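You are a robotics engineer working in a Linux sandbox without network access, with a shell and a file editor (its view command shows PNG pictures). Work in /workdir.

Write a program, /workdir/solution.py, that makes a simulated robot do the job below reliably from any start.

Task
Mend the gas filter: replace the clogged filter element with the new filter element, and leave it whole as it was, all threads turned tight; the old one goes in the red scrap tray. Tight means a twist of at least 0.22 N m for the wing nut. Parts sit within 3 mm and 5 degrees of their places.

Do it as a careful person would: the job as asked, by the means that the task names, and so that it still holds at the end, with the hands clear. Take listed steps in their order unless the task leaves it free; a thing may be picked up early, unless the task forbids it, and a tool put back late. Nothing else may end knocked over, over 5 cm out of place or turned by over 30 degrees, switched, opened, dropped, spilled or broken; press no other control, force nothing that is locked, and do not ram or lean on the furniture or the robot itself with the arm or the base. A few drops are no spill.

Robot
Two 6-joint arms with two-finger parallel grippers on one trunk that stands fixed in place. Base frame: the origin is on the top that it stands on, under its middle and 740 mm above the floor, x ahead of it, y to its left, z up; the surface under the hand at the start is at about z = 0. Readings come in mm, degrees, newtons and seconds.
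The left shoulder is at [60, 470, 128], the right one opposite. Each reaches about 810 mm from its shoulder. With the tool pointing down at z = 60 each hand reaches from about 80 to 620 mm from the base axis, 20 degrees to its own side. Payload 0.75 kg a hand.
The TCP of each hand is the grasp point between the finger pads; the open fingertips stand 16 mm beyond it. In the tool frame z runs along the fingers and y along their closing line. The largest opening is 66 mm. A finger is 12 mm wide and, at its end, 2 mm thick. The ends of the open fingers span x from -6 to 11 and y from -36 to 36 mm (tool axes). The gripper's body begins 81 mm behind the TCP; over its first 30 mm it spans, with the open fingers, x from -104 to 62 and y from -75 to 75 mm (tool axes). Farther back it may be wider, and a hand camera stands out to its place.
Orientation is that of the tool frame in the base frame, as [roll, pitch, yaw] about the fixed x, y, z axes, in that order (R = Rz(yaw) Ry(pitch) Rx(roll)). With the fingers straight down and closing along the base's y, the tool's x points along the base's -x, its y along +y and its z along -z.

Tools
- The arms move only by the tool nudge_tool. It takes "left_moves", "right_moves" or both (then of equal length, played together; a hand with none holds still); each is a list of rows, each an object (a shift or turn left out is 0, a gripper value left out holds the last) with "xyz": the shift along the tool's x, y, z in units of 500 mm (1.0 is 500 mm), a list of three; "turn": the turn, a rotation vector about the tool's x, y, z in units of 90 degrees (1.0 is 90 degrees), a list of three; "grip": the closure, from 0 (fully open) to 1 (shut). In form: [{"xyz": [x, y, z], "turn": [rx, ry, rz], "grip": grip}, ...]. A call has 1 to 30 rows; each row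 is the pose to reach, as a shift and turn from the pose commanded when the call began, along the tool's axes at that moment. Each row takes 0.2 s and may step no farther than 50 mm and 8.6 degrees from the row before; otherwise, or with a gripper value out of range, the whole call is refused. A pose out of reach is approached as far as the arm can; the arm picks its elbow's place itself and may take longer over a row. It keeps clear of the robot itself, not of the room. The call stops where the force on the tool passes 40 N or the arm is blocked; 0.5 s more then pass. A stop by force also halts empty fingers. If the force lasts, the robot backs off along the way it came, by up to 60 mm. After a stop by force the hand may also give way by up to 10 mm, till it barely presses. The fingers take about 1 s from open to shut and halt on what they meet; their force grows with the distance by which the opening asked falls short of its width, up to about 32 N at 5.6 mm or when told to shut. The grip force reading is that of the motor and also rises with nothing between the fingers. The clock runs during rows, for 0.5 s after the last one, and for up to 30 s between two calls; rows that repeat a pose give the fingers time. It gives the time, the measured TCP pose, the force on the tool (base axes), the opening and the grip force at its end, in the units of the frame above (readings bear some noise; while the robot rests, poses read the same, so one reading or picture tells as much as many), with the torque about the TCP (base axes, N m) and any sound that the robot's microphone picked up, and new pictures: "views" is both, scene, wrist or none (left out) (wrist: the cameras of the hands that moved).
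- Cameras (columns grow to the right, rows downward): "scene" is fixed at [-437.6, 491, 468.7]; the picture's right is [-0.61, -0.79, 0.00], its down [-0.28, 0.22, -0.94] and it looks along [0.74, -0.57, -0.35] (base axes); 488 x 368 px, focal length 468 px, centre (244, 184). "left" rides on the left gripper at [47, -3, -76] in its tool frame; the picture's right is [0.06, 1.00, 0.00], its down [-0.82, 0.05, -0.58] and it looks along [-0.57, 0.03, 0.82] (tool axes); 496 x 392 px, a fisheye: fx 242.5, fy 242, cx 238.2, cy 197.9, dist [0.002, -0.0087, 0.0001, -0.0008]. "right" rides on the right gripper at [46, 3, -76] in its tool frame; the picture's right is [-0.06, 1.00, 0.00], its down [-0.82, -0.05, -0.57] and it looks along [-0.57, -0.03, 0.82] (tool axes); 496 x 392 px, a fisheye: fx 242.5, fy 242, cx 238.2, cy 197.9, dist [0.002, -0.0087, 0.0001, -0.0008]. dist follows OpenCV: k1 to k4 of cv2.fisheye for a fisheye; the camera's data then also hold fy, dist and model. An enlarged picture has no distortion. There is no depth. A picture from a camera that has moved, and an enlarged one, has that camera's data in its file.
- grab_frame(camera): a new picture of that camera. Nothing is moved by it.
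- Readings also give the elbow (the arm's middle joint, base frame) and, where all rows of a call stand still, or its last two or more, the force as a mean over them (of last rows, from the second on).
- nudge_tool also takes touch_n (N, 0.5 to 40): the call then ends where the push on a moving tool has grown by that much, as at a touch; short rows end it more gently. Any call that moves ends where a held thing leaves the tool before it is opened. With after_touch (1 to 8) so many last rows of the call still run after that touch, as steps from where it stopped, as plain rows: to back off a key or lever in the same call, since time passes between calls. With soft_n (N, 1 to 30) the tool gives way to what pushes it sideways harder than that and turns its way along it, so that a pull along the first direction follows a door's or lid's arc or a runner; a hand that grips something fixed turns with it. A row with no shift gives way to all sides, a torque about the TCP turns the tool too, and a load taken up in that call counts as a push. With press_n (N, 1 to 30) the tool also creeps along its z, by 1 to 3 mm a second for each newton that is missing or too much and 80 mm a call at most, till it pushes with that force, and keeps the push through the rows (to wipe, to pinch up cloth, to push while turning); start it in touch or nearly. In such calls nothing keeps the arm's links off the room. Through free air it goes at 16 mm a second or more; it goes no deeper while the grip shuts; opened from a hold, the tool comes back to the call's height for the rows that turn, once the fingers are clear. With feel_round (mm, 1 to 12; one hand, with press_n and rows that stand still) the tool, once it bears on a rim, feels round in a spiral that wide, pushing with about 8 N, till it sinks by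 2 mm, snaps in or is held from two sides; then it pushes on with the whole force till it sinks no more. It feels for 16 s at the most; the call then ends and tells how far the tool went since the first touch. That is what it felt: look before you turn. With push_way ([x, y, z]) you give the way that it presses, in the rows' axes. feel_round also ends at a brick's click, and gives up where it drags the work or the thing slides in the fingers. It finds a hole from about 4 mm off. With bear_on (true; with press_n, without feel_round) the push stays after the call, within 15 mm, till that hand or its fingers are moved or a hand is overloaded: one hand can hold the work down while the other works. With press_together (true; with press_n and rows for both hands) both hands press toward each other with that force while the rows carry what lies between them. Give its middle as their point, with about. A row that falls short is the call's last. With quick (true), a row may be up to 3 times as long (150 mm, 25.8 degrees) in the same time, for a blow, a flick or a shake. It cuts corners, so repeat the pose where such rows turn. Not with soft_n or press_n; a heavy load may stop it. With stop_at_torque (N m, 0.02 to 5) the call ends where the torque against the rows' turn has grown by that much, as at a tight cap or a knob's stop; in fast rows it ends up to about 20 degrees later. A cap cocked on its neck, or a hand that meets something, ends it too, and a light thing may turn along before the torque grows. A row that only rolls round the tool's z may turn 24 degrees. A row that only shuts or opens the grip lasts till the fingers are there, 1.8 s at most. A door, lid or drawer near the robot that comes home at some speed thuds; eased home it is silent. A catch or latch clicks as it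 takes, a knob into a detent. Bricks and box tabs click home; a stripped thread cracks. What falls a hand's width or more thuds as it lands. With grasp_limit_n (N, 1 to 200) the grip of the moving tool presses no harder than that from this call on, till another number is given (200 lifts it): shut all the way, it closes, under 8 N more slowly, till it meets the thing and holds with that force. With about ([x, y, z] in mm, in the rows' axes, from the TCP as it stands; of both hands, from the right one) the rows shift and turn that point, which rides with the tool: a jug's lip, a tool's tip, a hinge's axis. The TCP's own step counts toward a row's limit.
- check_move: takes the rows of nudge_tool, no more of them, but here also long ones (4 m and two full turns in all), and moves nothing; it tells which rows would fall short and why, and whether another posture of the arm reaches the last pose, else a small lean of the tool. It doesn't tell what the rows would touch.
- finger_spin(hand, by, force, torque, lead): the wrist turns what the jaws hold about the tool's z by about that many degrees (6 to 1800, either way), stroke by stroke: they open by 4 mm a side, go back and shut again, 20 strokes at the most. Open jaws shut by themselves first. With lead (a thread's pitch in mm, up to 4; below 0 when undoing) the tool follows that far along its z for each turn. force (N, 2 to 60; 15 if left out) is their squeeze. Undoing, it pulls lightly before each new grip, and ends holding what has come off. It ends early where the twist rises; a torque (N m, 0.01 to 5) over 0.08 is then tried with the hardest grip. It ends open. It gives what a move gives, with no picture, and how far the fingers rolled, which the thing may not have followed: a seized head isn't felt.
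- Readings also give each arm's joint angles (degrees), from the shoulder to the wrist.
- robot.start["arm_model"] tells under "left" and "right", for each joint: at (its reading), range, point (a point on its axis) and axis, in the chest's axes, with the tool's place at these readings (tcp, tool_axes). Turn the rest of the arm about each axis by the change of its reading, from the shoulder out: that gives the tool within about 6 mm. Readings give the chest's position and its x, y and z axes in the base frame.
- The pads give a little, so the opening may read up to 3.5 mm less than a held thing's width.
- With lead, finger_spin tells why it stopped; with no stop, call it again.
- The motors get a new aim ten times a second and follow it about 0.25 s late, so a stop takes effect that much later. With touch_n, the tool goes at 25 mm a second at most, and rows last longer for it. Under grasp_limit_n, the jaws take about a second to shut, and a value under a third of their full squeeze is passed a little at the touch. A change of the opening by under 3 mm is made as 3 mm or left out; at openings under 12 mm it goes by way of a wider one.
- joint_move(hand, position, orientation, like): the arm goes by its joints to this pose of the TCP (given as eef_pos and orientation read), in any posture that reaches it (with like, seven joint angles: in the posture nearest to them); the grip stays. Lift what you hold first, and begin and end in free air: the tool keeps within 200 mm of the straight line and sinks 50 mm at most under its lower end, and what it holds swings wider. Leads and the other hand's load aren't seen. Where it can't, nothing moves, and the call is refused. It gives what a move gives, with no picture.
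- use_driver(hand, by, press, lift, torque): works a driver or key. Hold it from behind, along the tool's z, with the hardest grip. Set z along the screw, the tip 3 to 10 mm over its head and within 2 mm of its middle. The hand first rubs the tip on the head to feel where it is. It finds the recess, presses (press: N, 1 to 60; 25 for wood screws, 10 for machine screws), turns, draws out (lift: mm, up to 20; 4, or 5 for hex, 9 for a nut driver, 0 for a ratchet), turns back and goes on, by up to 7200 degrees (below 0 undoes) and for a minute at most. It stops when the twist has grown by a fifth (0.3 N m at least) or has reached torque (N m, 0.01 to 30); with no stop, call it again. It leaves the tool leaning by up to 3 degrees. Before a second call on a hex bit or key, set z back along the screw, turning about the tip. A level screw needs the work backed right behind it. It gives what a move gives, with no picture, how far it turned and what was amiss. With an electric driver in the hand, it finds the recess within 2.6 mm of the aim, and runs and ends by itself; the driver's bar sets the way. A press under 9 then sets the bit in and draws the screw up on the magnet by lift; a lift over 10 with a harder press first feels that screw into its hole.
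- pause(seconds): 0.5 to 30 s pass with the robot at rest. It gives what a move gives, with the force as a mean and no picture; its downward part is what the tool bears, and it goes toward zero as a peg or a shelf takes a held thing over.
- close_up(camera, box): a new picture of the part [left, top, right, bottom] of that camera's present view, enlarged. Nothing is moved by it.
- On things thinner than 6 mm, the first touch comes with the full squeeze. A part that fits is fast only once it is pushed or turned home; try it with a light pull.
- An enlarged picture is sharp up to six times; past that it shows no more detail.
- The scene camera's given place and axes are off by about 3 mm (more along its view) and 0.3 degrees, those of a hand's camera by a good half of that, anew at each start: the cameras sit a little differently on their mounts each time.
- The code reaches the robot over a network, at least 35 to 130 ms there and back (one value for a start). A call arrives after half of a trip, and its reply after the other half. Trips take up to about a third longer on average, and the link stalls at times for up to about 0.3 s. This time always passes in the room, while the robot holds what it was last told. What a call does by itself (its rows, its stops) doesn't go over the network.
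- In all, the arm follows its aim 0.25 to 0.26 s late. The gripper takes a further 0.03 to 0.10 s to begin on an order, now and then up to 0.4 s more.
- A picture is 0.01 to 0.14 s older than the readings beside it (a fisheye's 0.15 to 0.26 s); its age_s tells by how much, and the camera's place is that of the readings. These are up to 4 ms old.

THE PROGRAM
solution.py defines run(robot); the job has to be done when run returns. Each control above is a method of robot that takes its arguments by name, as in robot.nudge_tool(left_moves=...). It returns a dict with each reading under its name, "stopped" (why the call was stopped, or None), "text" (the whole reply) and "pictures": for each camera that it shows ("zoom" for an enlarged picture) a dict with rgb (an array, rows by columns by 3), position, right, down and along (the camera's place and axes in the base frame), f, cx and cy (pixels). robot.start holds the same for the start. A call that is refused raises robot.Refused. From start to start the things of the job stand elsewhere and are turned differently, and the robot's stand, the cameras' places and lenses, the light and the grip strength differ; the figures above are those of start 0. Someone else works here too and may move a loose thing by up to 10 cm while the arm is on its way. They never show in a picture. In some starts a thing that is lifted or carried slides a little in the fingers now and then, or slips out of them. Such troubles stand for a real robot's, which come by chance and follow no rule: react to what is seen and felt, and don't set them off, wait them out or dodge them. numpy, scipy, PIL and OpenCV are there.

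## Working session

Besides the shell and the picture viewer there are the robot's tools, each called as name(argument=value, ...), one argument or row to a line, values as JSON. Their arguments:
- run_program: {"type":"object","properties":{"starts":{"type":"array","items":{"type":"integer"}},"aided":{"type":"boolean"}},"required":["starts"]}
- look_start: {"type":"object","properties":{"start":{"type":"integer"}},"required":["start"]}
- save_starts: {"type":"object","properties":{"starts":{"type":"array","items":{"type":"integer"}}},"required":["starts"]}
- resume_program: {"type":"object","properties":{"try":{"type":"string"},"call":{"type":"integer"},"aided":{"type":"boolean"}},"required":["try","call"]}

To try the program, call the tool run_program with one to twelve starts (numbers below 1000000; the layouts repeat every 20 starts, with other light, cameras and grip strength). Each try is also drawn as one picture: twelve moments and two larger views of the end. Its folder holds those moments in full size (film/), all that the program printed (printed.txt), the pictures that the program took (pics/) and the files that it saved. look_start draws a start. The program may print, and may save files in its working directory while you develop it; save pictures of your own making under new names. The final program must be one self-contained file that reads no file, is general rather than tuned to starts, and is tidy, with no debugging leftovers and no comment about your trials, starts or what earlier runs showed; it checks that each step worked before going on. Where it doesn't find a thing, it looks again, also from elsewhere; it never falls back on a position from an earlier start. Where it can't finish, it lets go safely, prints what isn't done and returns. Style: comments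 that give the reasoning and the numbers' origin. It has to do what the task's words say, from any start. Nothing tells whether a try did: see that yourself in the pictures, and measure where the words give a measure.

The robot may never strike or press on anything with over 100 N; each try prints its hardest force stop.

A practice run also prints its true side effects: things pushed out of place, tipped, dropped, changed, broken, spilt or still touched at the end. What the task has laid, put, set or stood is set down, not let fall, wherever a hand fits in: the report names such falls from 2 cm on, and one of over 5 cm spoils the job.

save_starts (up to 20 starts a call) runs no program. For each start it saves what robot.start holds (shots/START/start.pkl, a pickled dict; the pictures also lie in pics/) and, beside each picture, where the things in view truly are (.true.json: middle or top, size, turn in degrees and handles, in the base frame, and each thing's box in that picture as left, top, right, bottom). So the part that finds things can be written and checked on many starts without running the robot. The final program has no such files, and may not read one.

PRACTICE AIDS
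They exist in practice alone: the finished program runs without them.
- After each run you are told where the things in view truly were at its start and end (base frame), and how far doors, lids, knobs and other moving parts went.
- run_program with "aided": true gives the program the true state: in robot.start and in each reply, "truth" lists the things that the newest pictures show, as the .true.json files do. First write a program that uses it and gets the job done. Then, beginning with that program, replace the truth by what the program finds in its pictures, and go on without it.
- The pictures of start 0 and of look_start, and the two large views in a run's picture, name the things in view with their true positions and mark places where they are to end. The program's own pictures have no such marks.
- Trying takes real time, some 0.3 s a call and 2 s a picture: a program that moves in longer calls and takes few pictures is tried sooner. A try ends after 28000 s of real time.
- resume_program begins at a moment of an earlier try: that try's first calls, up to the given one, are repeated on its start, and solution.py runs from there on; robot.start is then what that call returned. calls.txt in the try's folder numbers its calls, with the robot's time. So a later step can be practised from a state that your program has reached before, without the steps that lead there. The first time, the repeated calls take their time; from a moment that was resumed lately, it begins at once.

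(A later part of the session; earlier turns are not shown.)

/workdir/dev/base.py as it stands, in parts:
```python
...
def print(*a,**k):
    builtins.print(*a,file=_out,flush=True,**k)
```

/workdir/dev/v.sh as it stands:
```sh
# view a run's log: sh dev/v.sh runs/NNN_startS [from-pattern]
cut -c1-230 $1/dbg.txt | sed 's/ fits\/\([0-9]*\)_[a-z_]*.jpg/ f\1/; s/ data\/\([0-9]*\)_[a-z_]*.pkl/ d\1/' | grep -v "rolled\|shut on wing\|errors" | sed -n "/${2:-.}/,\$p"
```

run_program(
  starts=[1,2,3,4,5,6,7,8,9,10,11,12],
  aided=true,
)

```text
start 1: the program ran to its end; ended at 308 s after 270 calls; force stops 3, the hardest at 51 N; side effects: none; picture: runs/025_start1/film.png
truly, at the start (base frame, mm): new filter element middle [173.0, -227.0, 16.0], turned -140.0 degrees; filter bowl middle [170.0, -60.0, 77.0], turned -90.0 degrees; red fibre washer middle [170.0, -60.0, 101.0], turned -90.0 degrees; wing nut middle [170.0, -60.0, 112.0], turned -90.0 degrees; scrap top [102.0, 165.0, 4.0], turned -111.0 degrees; leaflet middle [421.0, -52.0, 133.0], turned -88.0 degrees; washer stand middle [230.0, -300.0, 13.0], turned -90.0 degrees; red scrap tray middle [102.0, 165.0, 15.0], turned -111.0 degrees
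truly, at the end (base frame, mm): new filter element middle [173.0, -227.0, 16.0], turned -140.0 degrees; filter bowl middle [170.0, -60.0, 77.0], turned -91.0 degrees; red fibre washer middle [171.0, -60.0, 102.0], turned -93.0 degrees; wing nut middle [126.0, -147.0, 10.0], turned -31.0 degrees; scrap top [102.0, 165.0, 4.0], turned -111.0 degrees; washer stand middle [230.0, -300.0, 13.0], turned -90.0 degrees; leaflet middle [421.0, -52.0, 133.0], turned -88.0 degrees; red scrap tray middle [102.0, 165.0, 15.0], turned -111.0 degrees; pipe tee middle [561.0, 500.0, 24.0], turned -65.0 degrees
Stopped: the hand met something on its way. Not done: take the wing nut off; take the washer off; take the bowl off; put the clogged element in the scrap tray; put the new element in; put the bowl back; put the washer back; screw the wing nut on tight.

start 2: the program ran to its end; ended at 434 s after 398 calls; force stops 0; side effects: fv old was dropped, not set down; picture: runs/025_start2/film.png
truly, at the start (base frame, mm): new filter element middle [169.0, -346.0, 16.0], turned 70.0 degrees; filter bowl middle [220.0, -160.0, 77.0], turned -90.0 degrees; red fibre washer middle [220.0, -160.0, 101.0], turned -90.0 degrees; wing nut middle [220.0, -160.0, 112.0], turned -90.0 degrees; scrap top [194.0, 79.0, 4.0], turned -115.0 degrees; washer stand middle [280.0, -400.0, 13.0], turned -90.0 degrees; pipe tee middle [611.0, 400.0, 24.0], turned -65.0 degrees; length of timber middle [610.0, -620.0, 19.0], turned -94.0 degrees; leaflet middle [511.0, -67.0, 133.0], turned -71.0 degrees
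truly, at the end (base frame, mm): new filter element middle [169.0, -346.0, 16.0], turned 70.0 degrees; filter bowl middle [70.0, -157.0, 23.0], turned -90.0 degrees; red fibre washer middle [280.0, -399.0, 23.0], turned -23.0 degrees; wing nut middle [334.0, -268.0, 10.0], turned 157.0 degrees; clogged filter element middle [261.0, 8.0, 17.0], turned 180.0 degrees; scrap top [194.0, 79.0, 4.0], turned -115.0 degrees; washer stand middle [280.0, -400.0, 13.0], turned -90.0 degrees; pipe tee middle [611.0, 400.0, 24.0], turned -65.0 degrees; leaflet middle [511.0, -67.0, 133.0], turned -71.0 degrees; red scrap tray middle [194.0, 79.0, 15.0], turned -115.0 degrees
Stopped: not found: clogged element. Not done: put the clogged element in the scrap tray; put the new element in; put the bowl back; put the washer back; screw the wing nut on tight.

start 3: the program ran to its end; ended at 435 s after 432 calls; force stops 0; side effects: none; picture: runs/025_start3/film.png
truly, at the start (base frame, mm): new filter element middle [308.0, -163.0, 16.0], turned -82.0 degrees; filter bowl middle [270.0, -60.0, 77.0], turned -90.0 degrees; red fibre washer middle [270.0, -60.0, 101.0], turned -90.0 degrees; wing nut middle [270.0, -60.0, 112.0], turned -90.0 degrees; scrap top [316.0, 162.0, 4.0], turned -79.0 degrees; red scrap tray middle [316.0, 162.0, 15.0], turned -79.0 degrees; washer stand middle [330.0, -300.0, 13.0], turned -90.0 degrees; leaflet middle [538.0, 60.0, 133.0], turned -79.0 degrees
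truly, at the end (base frame, mm): new filter element middle [308.0, -163.0, 16.0], turned -82.0 degrees; filter bowl middle [270.0, -60.0, 77.0], turned -90.0 degrees; red fibre washer middle [295.0, -166.0, 34.0], turned -129.0 degrees; wing nut middle [127.0, -125.0, 10.0], turned 113.0 degrees; scrap top [316.0, 162.0, 4.0], turned -79.0 degrees; washer stand middle [330.0, -300.0, 13.0], turned -90.0 degrees; leaflet middle [538.0, 60.0, 133.0], turned -79.0 degrees; red scrap tray middle [316.0, 162.0, 15.0], turned -79.0 degrees
Stopped: the washer could not be picked up. Not done: take the washer off; take the bowl off; put the clogged element in the scrap tray; put the new element in; put the bowl back; put the washer back; screw the wing nut on tight.

start 4: the program ran to its end; ended at 873 s after 757 calls; force stops 2, the hardest at 43 N; side effects: none; picture: runs/025_start4/film.png
truly, at the start (base frame, mm): new filter element middle [158.0, -249.0, 16.0], turned 173.0 degrees; filter bowl middle [170.0, -110.0, 77.0], turned -90.0 degrees; red fibre washer middle [170.0, -110.0, 101.0], turned -90.0 degrees; wing nut middle [170.0, -110.0, 112.0], turned -90.0 degrees; washer stand middle [230.0, -350.0, 13.0], turned -90.0 degrees; pipe tee middle [561.0, 450.0, 24.0], turned -65.0 degrees; length of timber middle [560.0, -570.0, 19.0], turned -94.0 degrees; leaflet middle [361.0, 20.0, 133.0], turned -95.0 degrees
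truly, at the end (base frame, mm): filter bowl middle [170.0, -110.0, 77.0], turned -86.0 degrees; red fibre washer middle [170.0, -109.0, 101.0], turned -92.0 degrees; wing nut middle [170.0, -110.0, 112.0], turned 175.0 degrees; clogged filter element middle [110.0, 174.0, 20.0], turned 105.0 degrees; scrap top [108.0, 181.0, 4.0], turned -55.0 degrees; pipe tee middle [561.0, 450.0, 24.0], turned -65.0 degrees; washer stand middle [230.0, -350.0, 13.0], turned -90.0 degrees; leaflet middle [361.0, 20.0, 133.0], turned -95.0 degrees; red scrap tray middle [108.0, 181.0, 15.0], turned -55.0 degrees
The wing nut is tight, with a twist of about 0.36 N m.
The filter is mended.

start 5: the program ran to its end; ended at 272 s after 214 calls; force stops 0; side effects: none; picture: runs/025_start5/film.png
truly, at the start (base frame, mm): new filter element middle [89.0, -261.0, 16.0], turned 122.0 degrees; filter bowl middle [220.0, -60.0, 77.0], turned -90.0 degrees; red fibre washer middle [220.0, -60.0, 101.0], turned -90.0 degrees; wing nut middle [220.0, -60.0, 112.0], turned -90.0 degrees; scrap top [121.0, 240.0, 4.0], turned -107.0 degrees; leaflet middle [470.0, 65.0, 133.0], turned -96.0 degrees; washer stand middle [280.0, -300.0, 13.0], turned -90.0 degrees; red scrap tray middle [121.0, 240.0, 15.0], turned -107.0 degrees
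truly, at the end (base frame, mm): new filter element middle [89.0, -261.0, 16.0], turned 122.0 degrees; filter bowl middle [220.0, -60.0, 77.0], turned -90.0 degrees; red fibre washer middle [220.0, -60.0, 102.0], turned -90.0 degrees; wing nut middle [251.0, -173.0, 7.0], turned 60.0 degrees; scrap top [121.0, 240.0, 4.0], turned -107.0 degrees; washer stand middle [280.0, -300.0, 13.0], turned -90.0 degrees; leaflet middle [470.0, 65.0, 133.0], turned -96.0 degrees; red scrap tray middle [121.0, 240.0, 15.0], turned -107.0 degrees; pipe tee middle [611.0, 500.0, 24.0], turned -65.0 degrees
Stopped: not found: wing nut. Not done: take the wing nut off; take the washer off; take the bowl off; put the clogged element in the scrap tray; put the new element in; put the bowl back; put the washer back; screw the wing nut on tight.

start 6: the program ran to its end; ended at 552 s after 504 calls; force stops 0; side effects: none; picture: runs/025_start6/film.png
truly, at the start (base frame, mm): new filter element middle [92.0, -67.0, 16.0], turned 54.0 degrees; filter bowl middle [220.0, -110.0, 77.0], turned -90.0 degrees; red fibre washer middle [220.0, -110.0, 101.0], turned -90.0 degrees; wing nut middle [220.0, -110.0, 112.0], turned -90.0 degrees; scrap top [125.0, 181.0, 4.0], turned -94.0 degrees; leaflet middle [483.0, -11.0, 133.0], turned -82.0 degrees; washer stand middle [280.0, -350.0, 13.0], turned -90.0 degrees; red scrap tray middle [125.0, 181.0, 15.0], turned -94.0 degrees
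truly, at the end (base frame, mm): new filter element middle [219.0, -111.0, 71.0], turned 92.0 degrees; filter bowl middle [222.0, -121.0, 90.0], turned -151.0 degrees; red fibre washer middle [280.0, -349.0, 23.0], turned -95.0 degrees; wing nut middle [206.0, -264.0, 10.0], turned 153.0 degrees; clogged filter element middle [122.0, 182.0, 20.0], turned -21.0 degrees; scrap top [125.0, 181.0, 4.0], turned -94.0 degrees; washer stand middle [280.0, -350.0, 13.0], turned -90.0 degrees; leaflet middle [483.0, -11.0, 133.0], turned -82.0 degrees; red scrap tray middle [125.0, 181.0, 15.0], turned -94.0 degrees; pipe tee middle [611.0, 450.0, 24.0], turned -65.0 degrees
Stopped: not found: bowl. Not done: put the bowl back; put the washer back; screw the wing nut on tight.

start 7: the program ran to its end; ended at 382 s after 336 calls; force stops 0; side effects: none; picture: runs/025_start7/film.png
truly, at the start (base frame, mm): new filter element middle [180.0, -336.0, 16.0], turned 58.0 degrees; filter bowl middle [170.0, -160.0, 77.0], turned -90.0 degrees; red fibre washer middle [170.0, -160.0, 101.0], turned -90.0 degrees; wing nut middle [170.0, -160.0, 112.0], turned -90.0 degrees; scrap top [170.0, 98.0, 4.0], turned -94.0 degrees; washer stand middle [230.0, -400.0, 13.0], turned -90.0 degrees; pipe tee middle [561.0, 400.0, 24.0], turned -65.0 degrees; length of timber middle [560.0, -620.0, 19.0], turned -94.0 degrees
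truly, at the end (base frame, mm): new filter element middle [180.0, -336.0, 16.0], turned 58.0 degrees; filter bowl middle [165.0, -169.0, 90.0], turned -93.0 degrees; red fibre washer middle [231.0, -400.0, 23.0], turned -159.0 degrees; wing nut middle [258.0, -292.0, 10.0], turned -22.0 degrees; clogged filter element middle [170.0, -160.0, 70.0], turned -89.0 degrees; scrap top [170.0, 98.0, 4.0], turned -94.0 degrees; washer stand middle [230.0, -400.0, 13.0], turned -90.0 degrees; leaflet middle [417.0, -75.0, 133.0], turned -83.0 degrees; pipe tee middle [561.0, 400.0, 24.0], turned -65.0 degrees; red scrap tray middle [170.0, 98.0, 15.0], turned -94.0 degrees
Stopped: not found: bowl. Not done: take the bowl off; put the clogged element in the scrap tray; put the new element in; put the bowl back; put the washer back; screw the wing nut on tight.

start 8: the program ran to its end; ended at 627 s after 547 calls; force stops 0; side effects: none; picture: runs/025_start8/film.png
truly, at the start (base frame, mm): new filter element middle [323.0, -218.0, 16.0], turned -21.0 degrees; filter bowl middle [270.0, -60.0, 77.0], turned -90.0 degrees; red fibre washer middle [270.0, -60.0, 101.0], turned -90.0 degrees; wing nut middle [270.0, -60.0, 112.0], turned -90.0 degrees; scrap top [155.0, 174.0, 4.0], turned -106.0 degrees; red scrap tray middle [155.0, 174.0, 15.0], turned -106.0 degrees; washer stand middle [330.0, -300.0, 13.0], turned -90.0 degrees; leaflet middle [570.0, -78.0, 133.0], turned -77.0 degrees
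truly, at the end (base frame, mm): new filter element middle [269.0, -60.0, 70.0], turned -21.0 degrees; filter bowl middle [270.0, -60.0, 77.0], turned -91.0 degrees; red fibre washer middle [303.0, -118.0, 11.0], turned -93.0 degrees; wing nut middle [156.0, -164.0, 10.0], turned 137.0 degrees; clogged filter element middle [154.0, 175.0, 20.0], turned -166.0 degrees; scrap top [155.0, 174.0, 4.0], turned -106.0 degrees; washer stand middle [331.0, -301.0, 13.0], turned -90.0 degrees; leaflet middle [570.0, -78.0, 133.0], turned -77.0 degrees; red scrap tray middle [155.0, 174.0, 15.0], turned -106.0 degrees
Stopped: the washer could not be picked up. Not done: put the washer back; screw the wing nut on tight.

start 9: the program ran to its end; ended at 269 s after 201 calls; force stops 0; side effects: none; picture: runs/025_start9/film.png
truly, at the start (base frame, mm): new filter element middle [41.0, -159.0, 16.0], turned -29.0 degrees; filter bowl middle [220.0, -110.0, 77.0], turned -90.0 degrees; red fibre washer middle [220.0, -110.0, 101.0], turned -90.0 degrees; wing nut middle [220.0, -110.0, 112.0], turned -90.0 degrees; scrap top [197.0, 136.0, 4.0], turned -56.0 degrees; washer stand middle [280.0, -350.0, 13.0], turned -90.0 degrees; leaflet middle [500.0, -103.0, 133.0], turned -107.0 degrees; pipe tee middle [611.0, 450.0, 24.0], turned -65.0 degrees
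truly, at the end (base frame, mm): new filter element middle [41.0, -159.0, 16.0], turned -29.0 degrees; filter bowl middle [220.0, -110.0, 77.0], turned -90.0 degrees; red fibre washer middle [220.0, -110.0, 102.0], turned -90.0 degrees; wing nut middle [180.0, -136.0, 12.0], turned -158.0 degrees; scrap top [197.0, 136.0, 4.0], turned -56.0 degrees; washer stand middle [280.0, -350.0, 13.0], turned -90.0 degrees; leaflet middle [500.0, -103.0, 133.0], turned -107.0 degrees; red scrap tray middle [197.0, 136.0, 15.0], turned -56.0 degrees; pipe tee middle [611.0, 450.0, 24.0], turned -65.0 degrees
Stopped: not found: wing nut. Not done: take the wing nut off; take the washer off; take the bowl off; put the clogged element in the scrap tray; put the new element in; put the bowl back; put the washer back; screw the wing nut on tight.

start 10: the program ran to its end; ended at 389 s after 333 calls; force stops 0; side effects: none; picture: runs/025_start10/film.png
truly, at the start (base frame, mm): new filter element middle [186.0, -286.0, 16.0], turned -115.0 degrees; filter bowl middle [270.0, -160.0, 77.0], turned -90.0 degrees; red fibre washer middle [270.0, -160.0, 101.0], turned -90.0 degrees; wing nut middle [270.0, -160.0, 112.0], turned -90.0 degrees; scrap top [157.0, 88.0, 4.0], turned -117.0 degrees; washer stand middle [330.0, -400.0, 13.0], turned -90.0 degrees
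truly, at the end (base frame, mm): new filter element middle [186.0, -286.0, 16.0], turned -115.0 degrees; filter bowl middle [336.0, -470.0, 23.0], turned 45.0 degrees; red fibre washer middle [325.0, -401.0, 24.0], turned -86.0 degrees; wing nut middle [114.0, -153.0, 10.0], turned -135.0 degrees; clogged filter element middle [270.0, -160.0, 70.0], turned -90.0 degrees; scrap top [157.0, 88.0, 4.0], turned -117.0 degrees; washer stand middle [327.0, -400.0, 13.0], turned -90.0 degrees; leaflet middle [493.0, -44.0, 133.0], turned -100.0 degrees; red scrap tray middle [157.0, 88.0, 15.0], turned -117.0 degrees
Stopped: not found: bowl. Not done: take the bowl off; put the clogged element in the scrap tray; put the new element in; put the bowl back; put the washer back; screw the wing nut on tight.

start 11: the program ran to its end; ended at 808 s after 631 calls; force stops 0; side effects: none; picture: runs/025_start11/film.png
truly, at the start (base frame, mm): new filter element middle [72.0, -127.0, 16.0], turned 34.0 degrees; filter bowl middle [270.0, -60.0, 77.0], turned -90.0 degrees; red fibre washer middle [270.0, -60.0, 101.0], turned -90.0 degrees; wing nut middle [270.0, -60.0, 112.0], turned -90.0 degrees; scrap top [175.0, 186.0, 4.0], turned -91.0 degrees; red scrap tray middle [175.0, 186.0, 15.0], turned -91.0 degrees; leaflet middle [530.0, -71.0, 133.0], turned -84.0 degrees; washer stand middle [330.0, -300.0, 13.0], turned -90.0 degrees
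truly, at the end (base frame, mm): new filter element middle [270.0, -59.0, 70.0], turned 37.0 degrees; filter bowl middle [270.0, -60.0, 77.0], turned -89.0 degrees; red fibre washer middle [271.0, -59.0, 101.0], turned -90.0 degrees; wing nut middle [270.0, -60.0, 112.0], turned -18.0 degrees; clogged filter element middle [176.0, 181.0, 20.0], turned -88.0 degrees; scrap top [175.0, 186.0, 4.0], turned -91.0 degrees; washer stand middle [330.0, -300.0, 13.0], turned -90.0 degrees; leaflet middle [530.0, -71.0, 133.0], turned -84.0 degrees; red scrap tray middle [175.0, 186.0, 15.0], turned -91.0 degrees
The wing nut is tight, with a twist of about 0.38 N m.
The filter is mended.

start 12: the program ran to its end; ended at 320 s after 259 calls; force stops 0; side effects: none; picture: runs/025_start12/film.png
truly, at the start (base frame, mm): new filter element middle [264.0, -180.0, 16.0], turned 39.0 degrees; filter bowl middle [170.0, -160.0, 77.0], turned -90.0 degrees; red fibre washer middle [170.0, -160.0, 101.0], turned -90.0 degrees; wing nut middle [170.0, -160.0, 112.0], turned -90.0 degrees; scrap top [126.0, 131.0, 4.0], turned -76.0 degrees; leaflet middle [446.0, -144.0, 133.0], turned -103.0 degrees; washer stand middle [230.0, -400.0, 13.0], turned -90.0 degrees; pipe tee middle [561.0, 400.0, 24.0], turned -65.0 degrees
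truly, at the end (base frame, mm): new filter element middle [264.0, -180.0, 16.0], turned 39.0 degrees; filter bowl middle [170.0, -160.0, 77.0], turned -90.0 degrees; red fibre washer middle [308.0, -272.0, 11.0], turned 153.0 degrees; wing nut middle [289.0, -7.0, 10.0], turned -135.0 degrees; scrap top [126.0, 131.0, 4.0], turned -76.0 degrees; washer stand middle [230.0, -400.0, 13.0], turned -90.0 degrees; leaflet middle [446.0, -144.0, 133.0], turned -103.0 degrees; pipe tee middle [561.0, 400.0, 24.0], turned -65.0 degrees; red scrap tray middle [126.0, 131.0, 15.0], turned -76.0 degrees
Stopped: not found: washer. Not done: take the washer off; take the bowl off; put the clogged element in the scrap tray; put the new element in; put the bowl back; put the washer back; screw the wing nut on tight.
```

```bash
cd /workdir; for s in 1 2 3 4 5 6 7 8 9 10 11 12; do echo "--- $s"; grep -A7 "DROP" runs/025_start$s/dbg.txt | grep "DROP\|truth" | grep -v "scrap\|stand\|leaflet\|pipe\|timber" | cut -c1-150; done
```

```text
--- 1
[148] DROP wing nut 110 foot [ 112.45 -159.68  139.76] rel [ -57.86 -105.63  139.76] 
[150]       truth new filter element [173.0, -227.0, 16.0] yaw -140.0 tilt 0 [0.0, 32.0] 
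[150]       truth filter bowl [170.0, -60.0, 77.0] yaw -91.0 tilt 0 [54.0, 100.0] 
[150]       truth red fibre washer [171.0, -60.0, 102.0] yaw -93.0 tilt 0 [100.0, 103.0] 
[150]       truth wing nut [126.0, -147.0, 10.0] yaw -31.0 tilt 0 [0.0, 19.0] 
--- 2
[173] DROP washer 130 foot [ 257.21 -306.22  139.9 ] rel [  34.32 -139.57  139.9 ] 
[175]       truth red fibre washer [247.0, -276.0, 2.0] yaw -84.0 tilt 0 [0.0, 3.0] 
[175]       truth clogged filter element [220.0, -160.0, 70.0] yaw -90.0 tilt 0 [54.0, 86.0] 
[287] DROP clogged element 150 foot [268.78  -8.8  136.64] rel [ 46.82 157.81 136.64] 
[289]       truth clogged filter element [261.0, 8.0, 17.0] yaw 180.0 tilt 90 [0.0, 34.0] 
--- 3
[192] DROP washer 120 foot [ 297.31 -180.24  142.17] rel [  30.84 -128.03  142.17] 
[194]       truth red fibre washer [295.0, -166.0, 34.0] yaw -129.0 tilt 0 [32.0, 35.0] 
--- 4
[147] DROP wing nut 120 foot [ 114.75 -227.42  137.57] rel [ -65.93 -113.59  137.57] 
[149]       truth new filter element [158.0, -249.0, 16.0] yaw 173.0 tilt 0 [0.0, 32.0] 
[149]       truth filter bowl [170.0, -110.0, 77.0] yaw -90.0 tilt 0 [54.0, 100.0] 
[149]       truth red fibre washer [170.0, -110.0, 102.0] yaw -90.0 tilt 0 [100.0, 103.0] 
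[149]       truth wing nut [115.0, -202.0, 10.0] yaw -35.0 tilt 0 [0.0, 19.0] 
[350] DROP clogged element 120 foot [174.03  19.58 139.61] rel [  0.7  131.53 139.61] 
[352]       truth clogged filter element [180.0, 45.0, 16.0] yaw 152.0 tilt 180 [0.0, 32.0] 
[594] DROP wing nut 120 foot [ 102.8  -186.69  132.88] rel [-76.65 -72.53 132.88] 
[596]       truth wing nut [77.0, -200.0, 10.0] yaw -44.0 tilt 0 [0.0, 19.0] 
--- 5
[153] DROP wing nut 0 foot [208.54 -56.59 134.96] rel [ -0.19  -2.57 134.96] 
[155]       truth new filter element [89.0, -261.0, 16.0] yaw 122.0 tilt 0 [0.0, 32.0] 
[155]       truth filter bowl [220.0, -60.0, 77.0] yaw -90.0 tilt 0 [54.0, 100.0] 
[155]       truth red fibre washer [220.0, -60.0, 102.0] yaw -90.0 tilt 0 [100.0, 103.0] 
[155]       truth wing nut [251.0, -173.0, 7.0] yaw 60.0 tilt 90 [-5.0, 20.0] 
--- 6
[309] DROP new element 0 foot [ 218.56 -112.84  138.94] rel [ -1.35  -2.62 138.94] 
[311]       truth new filter element [218.0, -114.0, 77.0] yaw 58.0 tilt 3 [60.0, 93.0] 
[395] DROP bowl 0 foot [ 221.08 -111.38  134.52] rel [  1.29  -1.39 134.52] 
[397]       truth new filter element [219.0, -111.0, 71.0] yaw 92.0 tilt 2 [54.0, 87.0] 
[397]       truth filter bowl [222.0, -121.0, 90.0] yaw -151.0 tilt 32 [54.0, 126.0] 
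--- 7
[226] DROP bowl 5 foot [ 167.65 -163.34  135.95] rel [ -2.33  -2.59 135.95] 
[228]       truth filter bowl [165.0, -169.0, 90.0] yaw -93.0 tilt 33 [53.0, 127.0] 
[228]       truth clogged filter element [170.0, -160.0, 70.0] yaw -89.0 tilt 0 [54.0, 86.0] 
--- 8
[182] DROP washer 3 foot [274.2  -59.63 140.27] rel [ -0.12  -0.56 140.27] 
[184]       truth red fibre washer [270.0, -60.0, 102.0] yaw -91.0 tilt 3 [100.0, 104.0] 
[425] DROP washer 5 foot [276.78 -61.6  140.6 ] rel [  2.47  -2.55 140.6 ] 
[427]       truth red fibre washer [303.0, -118.0, 11.0] yaw -93.0 tilt 155 [3.0, 18.0] 
--- 9
[149] DROP wing nut 55 foot [ 179.2  -163.01  136.76] rel [-36.98 -59.33 136.76] 
[151]       truth new filter element [41.0, -159.0, 16.0] yaw -29.0 tilt 0 [0.0, 32.0] 
[151]       truth filter bowl [220.0, -110.0, 77.0] yaw -90.0 tilt 0 [54.0, 100.0] 
[151]       truth red fibre washer [220.0, -110.0, 102.0] yaw -90.0 tilt 0 [100.0, 103.0] 
[151]       truth wing nut [180.0, -136.0, 12.0] yaw -158.0 tilt 90 [0.0, 25.0] 
--- 10
[228] DROP bowl 45 foot [ 294.62 -204.72  137.29] rel [ 16.33 -51.09 137.29] 
[230]       truth filter bowl [336.0, -470.0, 23.0] yaw 45.0 tilt 180 [0.0, 46.0] 
[230]       truth red fibre washer [325.0, -401.0, 24.0] yaw -86.0 tilt 30 [16.0, 33.0] 
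[230]       truth clogged filter element [270.0, -160.0, 70.0] yaw -90.0 tilt 0 [54.0, 86.0] 
--- 11
[313] DROP new element 45 foot [239.94 -75.26 147.69] rel [-30.94  -8.59 147.69] 
[315]       truth new filter element [212.0, -78.0, 20.0] yaw 37.0 tilt 14 [-2.0, 41.0] 
--- 12
[187] DROP washer 50 foot [ 186.68 -213.42  141.75] rel [ 17.3  -58.55 141.75] 
[189]       truth red fibre washer [308.0, -272.0, 11.0] yaw 153.0 tilt 93 [-4.0, 26.0] 
```

```bash
cd /workdir && sh dev/v.sh runs/025_start1 "DROP" | grep -v "^\[[0-9]*\]     \[\|spot\|check_move" | cut -c1-190 | head -40; echo; sh dev/v.sh runs/025_start4 "DROP" | grep -B6 -A1 "passed its limit" | cut -c1-190
```

```text
[148] DROP wing nut 110 foot [ 112.45 -159.68  139.76] rel [ -57.86 -105.63  139.76] 
[148] MISHAP test drop 
[150]       truth new filter element [173.0, -227.0, 16.0] yaw -140.0 tilt 0 [0.0, 32.0] 
[150]       truth filter bowl [170.0, -60.0, 77.0] yaw -91.0 tilt 0 [54.0, 100.0] 
[150]       truth red fibre washer [171.0, -60.0, 102.0] yaw -93.0 tilt 0 [100.0, 103.0] 
[150]       truth wing nut [126.0, -147.0, 10.0] yaw -31.0 tilt 0 [0.0, 19.0] 
[150]       truth scrap None yaw -111.0 tilt None None 
[150]       truth leaflet [421.0, -52.0, 133.0] yaw -88.0 tilt 0 [0.0, 265.0] 
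[150]       truth washer stand [230.0, -300.0, 13.0] yaw -90.0 tilt 0 [0.0, 25.0] 
[150]       truth red scrap tray [102.0, 165.0, 15.0] yaw -111.0 tilt 0 [0.0, 30.0] 
[150]       truth pipe tee [561.0, 500.0, 24.0] yaw -65.0 tilt 1 [-1.0, 48.0] 
[162]   wings 51.0 7.82 6.45 
[162] measure wing nut [ 111.94 -159.9     0.      0.  ] [0. 0. 0.] [0 0 0 0] [0. 0. 0. 0.] [ 6.   6.   1.2 20. ] f018 d019
[164]   wings 147.0 38.07 23.61 
[164] measure wing nut [ 125.9  -141.37    1.75  145.79] [-0.1   0.63  1.75] [45 29 18 27] [0.69 1.   0.75 1.  ] [0.16 0.06 0.62 0.17] f020 d021
[165] best_pose -56.71 lean 0.0 score -9.75 -9.75 
[170]   wings 145.5 37.69 15.03 
[170] measure wing nut [ 126.12 -140.74    0.98  145.43] [ 0.21  0.63 -0.77] [53 30 23 18] [0.78 1.   0.96 0.6 ] [0.07 0.1  0.32 0.16] f022 d023
[178]   >> nudge_tool stopped in row 1 (right hand): the force on the tool passed its limit at 40 N (the readings are from after the stop); the commanded pose is now the measured one ['stopp
[178] MISHAP the hand met something on its way 
[189]   wings 147.0 38.47 18.04 
[189] measure wing nut [ 125.9  -141.48    2.19  145.7 ] [-0.22 -0.75  1.22] [53 29 20 25] [0.79 1.   0.83 0.93] [0.1  0.03 0.56 0.19] f024 d025
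[190] best_pose -56.8 lean 0.0 score -9.31 -9.31 
[194]   wings 145.5 37.5 15.23 
[194] measure wing nut [ 125.96 -140.74    1.3   145.47] [ 0.07  0.74 -0.89] [52 30 19 21] [0.76 1.   0.79 0.7 ] [0.06 0.1  0.33 0.15] f026 d027
[203]   >> nudge_tool stopped in row 1 (right hand): the force on the tool passed its limit at 43 N (the readings are from after the stop); the commanded pose is now the measured one ['stopp
[203] MISHAP the hand met something on its way 
[214]   wings 147.0 38.5 18.87 
[214] measure wing nut [ 126.08 -141.33    2.52  145.81] [ 0.12 -0.59  1.22] [55 29 20 25] [0.83 1.   0.83 0.93] [0.11 0.03 0.56 0.19] f028 d029
[215] best_pose -11.69 lean 0.0 score -8.98 -8.98 
[219]   wings 147.0 37.46 19.42 
[219] measure wing nut [ 125.86 -141.12    1.08  145.75] [-0.23  0.21 -1.44] [55 30 21 26] [0.81 1.   0.88 0.87] [0.12 0.04 0.36 0.17] f030 d031
[222]   >> nudge_tool stopped in row 2 (right hand): the force on the tool passed its limit at 51 N (the readings are from after the stop); the commanded pose is now the measured one ['stopp
[222] MISHAP the hand met something on its way 
[233]   wings 147.0 37.9 19.12 
[233] measure wing nut [ 126.12 -141.31    2.19  145.81] [ 0.26 -0.19  1.11] [55 29 20 27] [0.83 1.   0.83 1.  ] [0.11 0.03 0.55 0.19] f032 d033
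[234] best_pose -11.69 lean 0.0 score -9.31 -9.31 
[239]   wings 147.0 37.32 19.18 
[239] measure wing nut [ 125.91 -141.35    1.15  145.71] [-0.2  -0.04 -1.04] [55 30 19 26] [0.81 1.   0.79 0.87] [0.11 0.03 0.33 0.17] f034 d035
[242] MISHAP the hand met something on its way 

[163]   wings 147.0 38.75 14.26 
[163] measure wing nut [ 125.06 -206.46    1.05  146.42] [-0.94 -0.46  1.05] [54 29 18 25] [0.83 1.   0.75 0.93] [0.15 0.06 0.56 0.18] f020 d021
[164]   >> check_move None ['every row is in reach'] 
[164] best_pose -11.08 lean 0.0 score -2.45 -2.45 
[169]   wings 148.5 37.75 14.39 
[169] measure wing nut [ 125.06 -206.51    0.47  146.19] [ 0.   -0.05 -0.58] [54 30 20 25] [0.79 1.   0.83 0.83] [0.12 0.04 0.31 0.17] f022 d023
[177]   >> nudge_tool stopped in row 1 (right hand): the force on the tool passed its limit at 43 N (the readings are from after the stop); the commanded pose is now the measured one ['stopp
[177] MISHAP the hand met something on its way 
[188]   wings 147.0 39.05 11.26 
[188] measure wing nut [ 124.95 -206.17    0.45  146.19] [-0.11  0.34 -0.01] [55 29 18 24] [0.85 1.   0.75 0.89] [0.12 0.03 0.55 0.2 ] f024 d025
[189]   >> check_move None ['every row is in reach'] 
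[189] best_pose -11.31 lean 0.0 score -3.05 -3.05 
[194]   wings 148.5 37.8 14.07 
[194] measure wing nut [ 125.14 -206.69    0.84  146.19] [ 0.19 -0.52  0.38] [53 30 19 26] [0.78 1.   0.79 0.87] [0.13 0.04 0.33 0.18] f026 d027
[205]   >> nudge_tool stopped in row 1 (right hand): the force on the tool passed its limit at 43 N (the readings are from after the stop); the commanded pose is now the measured one ['stopp
[205] MISHAP the hand met something on its way 
```

```bash
cd /workdir && grep -l "left the tool" runs/0[0-2]*/dbg.txt | grep -v 025_; ls -d runs/*_start* | wc -l; for r in $(ls runs | cut -c1-3 | sort -u); do n=$(ls -d runs/${r}_start* | wc -l); c=$(cat runs/${r}_start*/calls.txt | wc -l); echo -n "$r:$n/$c "; done; echo; python3 - <<'EOF'
import glob,re
for d in sorted(glob.glob('/workdir/runs/0*_start*')):
    if '/025_' in d: continue
    try:L=open(d+'/dbg.txt').read()
    except: continue
    o=[]
    for m in re.finditer(r'\[(\d+)\] grip ([a-z ]+) \[(.*?)\]',L):
        x=list(map(float,m.group(3).split()))
        if len(x)==6 and (abs(x[2])>2.5 or abs(x[0])>2.8): o.append('%s@%s %.1f %.1f'%(m.group(2),m.group(1),x[0],x[2]))
    if o: print(d[14:],o)
EOF
```

```text
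runs/008_start0/dbg.txt
runs/009_start0/dbg.txt
runs/018_start1/dbg.txt
runs/020_start29/dbg.txt
runs/023_start52/dbg.txt
98
002:1/14 003:1/94 004:2/121 005:1/125 006:6/710 007:1/48 008:1/80 009:1/107 010:1/187 011:1/151 012:1/258 013:1/74 014:1/231 015:1/336 016:1/637 017:6/1820 018:8/4329 019:10/5886 020:12/6249 021:1/643 022:4/2212 023:12/6655 024:12/6990 025:12/4882 
018_start3 ['wing nut@439 0.0 5.1']
018_start4 ['bowl@211 1.7 -2.8', 'bowl@345 1.9 -3.3']
019_start15 ['bowl@343 0.0 2.7']
020_start23 ['wing nut@429 0.1 3.4']
020_start24 ['washer@376 0.1 2.9']
022_start21 ['wing nut@153 0.4 2.9']
023_start43 ['clogged element@262 -0.1 2.7']
023_start45 ['new element@308 -0.5 5.6']
024_start52 ['new element@366 -0.0 4.2']
```

```bash
cd /workdir && for d in 018_start1 020_start29; do echo == $d; grep -B7 -A3 "left the tool" runs/$d/dbg.txt | cut -c1-200; done
```

```text
== 018_start1
[448] grip wing nut [-0.05 -0.    0.12 -0.17 -0.11  1.38] origin [ 0.94 -0.41 18.54] [ 0 38 19 26] [0.   1.   0.54 0.68] [0.1  0.03 0.19 0.26 0.29 0.17] fits/093_grip.jpg data/094_grip.pkl
[450]   over stud [-0.46  0.08  2.12] 
[451]   pressed [-0.29  0.24  0.82] [-1.8 -2.1 12.8] [-0.2   0.05 -0.18] 
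[453]       truth wing nut [170.0, -60.0, 118.0] yaw 49.0 tilt 0 [109.0, 128.0] 
[454]   rolled pos [164.95 -62.68 130.67] rot [ 21.28 -16.09 -63.34] F [ -2.  -10.4  11. ] T [0.1  0.04 0.  ] w 5.4 33.2 q6 163.12 t 519.0 
[454]   turned [-2.88 -3.11  4.69] [ -2.  -10.4  11. ] [0.1  0.04 0.  ] 
[456]       truth wing nut [170.0, -60.0, 118.0] yaw 152.0 tilt 0 [108.0, 127.0] 
[457]   >> nudge_tool stopped in row 4 (right hand): the held thing left the tool; the commanded pose is now the measured one ['stopped in row 4 (right hand): the held thing left the tool; the command
[457] Traceback (most recent call last):
  File "solution.py", line 1328, in run
    job.mend()
== 020_start29
[164] best_yaw 20 [ 5 20 15 15 20  5 20 20 20 20 20 20] 
[168]     [ 0.07  0.06 -0.31  0.01  0.39 -0.97] [169] [ 0.12  0.06 -0.43  0.    0.72  2.37] [170] 
[168] grip washer [ 0.07  0.06 -0.31  0.01  0.39 -0.97] origin [ 2.97 -0.11 10.26] [169] [0.9] [0.06 0.01 0.12 0.23 0.28 1.21] fits/028_grip.jpg data/029_grip.pkl
[170] measure washer stand [ 290.12 -336.83    1.66    2.56] [ 0.2  -1.53 -0.02] [146] [0.85] [0.04 0.04 0.14 0.1 ] fits/030_measure.jpg data/031_measure.pkl
[172]   over pin [0.63 0.03 3.41] 
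[173]   lower 0 [-1.    0.52  0.13] F [ 1.3 -0.1  8.1] w 21.2 
[174]   lower 1 [-0.58  0.82 -2.07] F [-0.8  0.6  9.3] w 21.1 
[175]   >> nudge_tool stopped in row 2 (right hand): the held thing left the tool; the commanded pose is now the measured one ['stopped in row 2 (right hand): the held thing left the tool; the command
[175] Traceback (most recent call last):
  File "solution.py", line 1365, in run
    job.mend()
```

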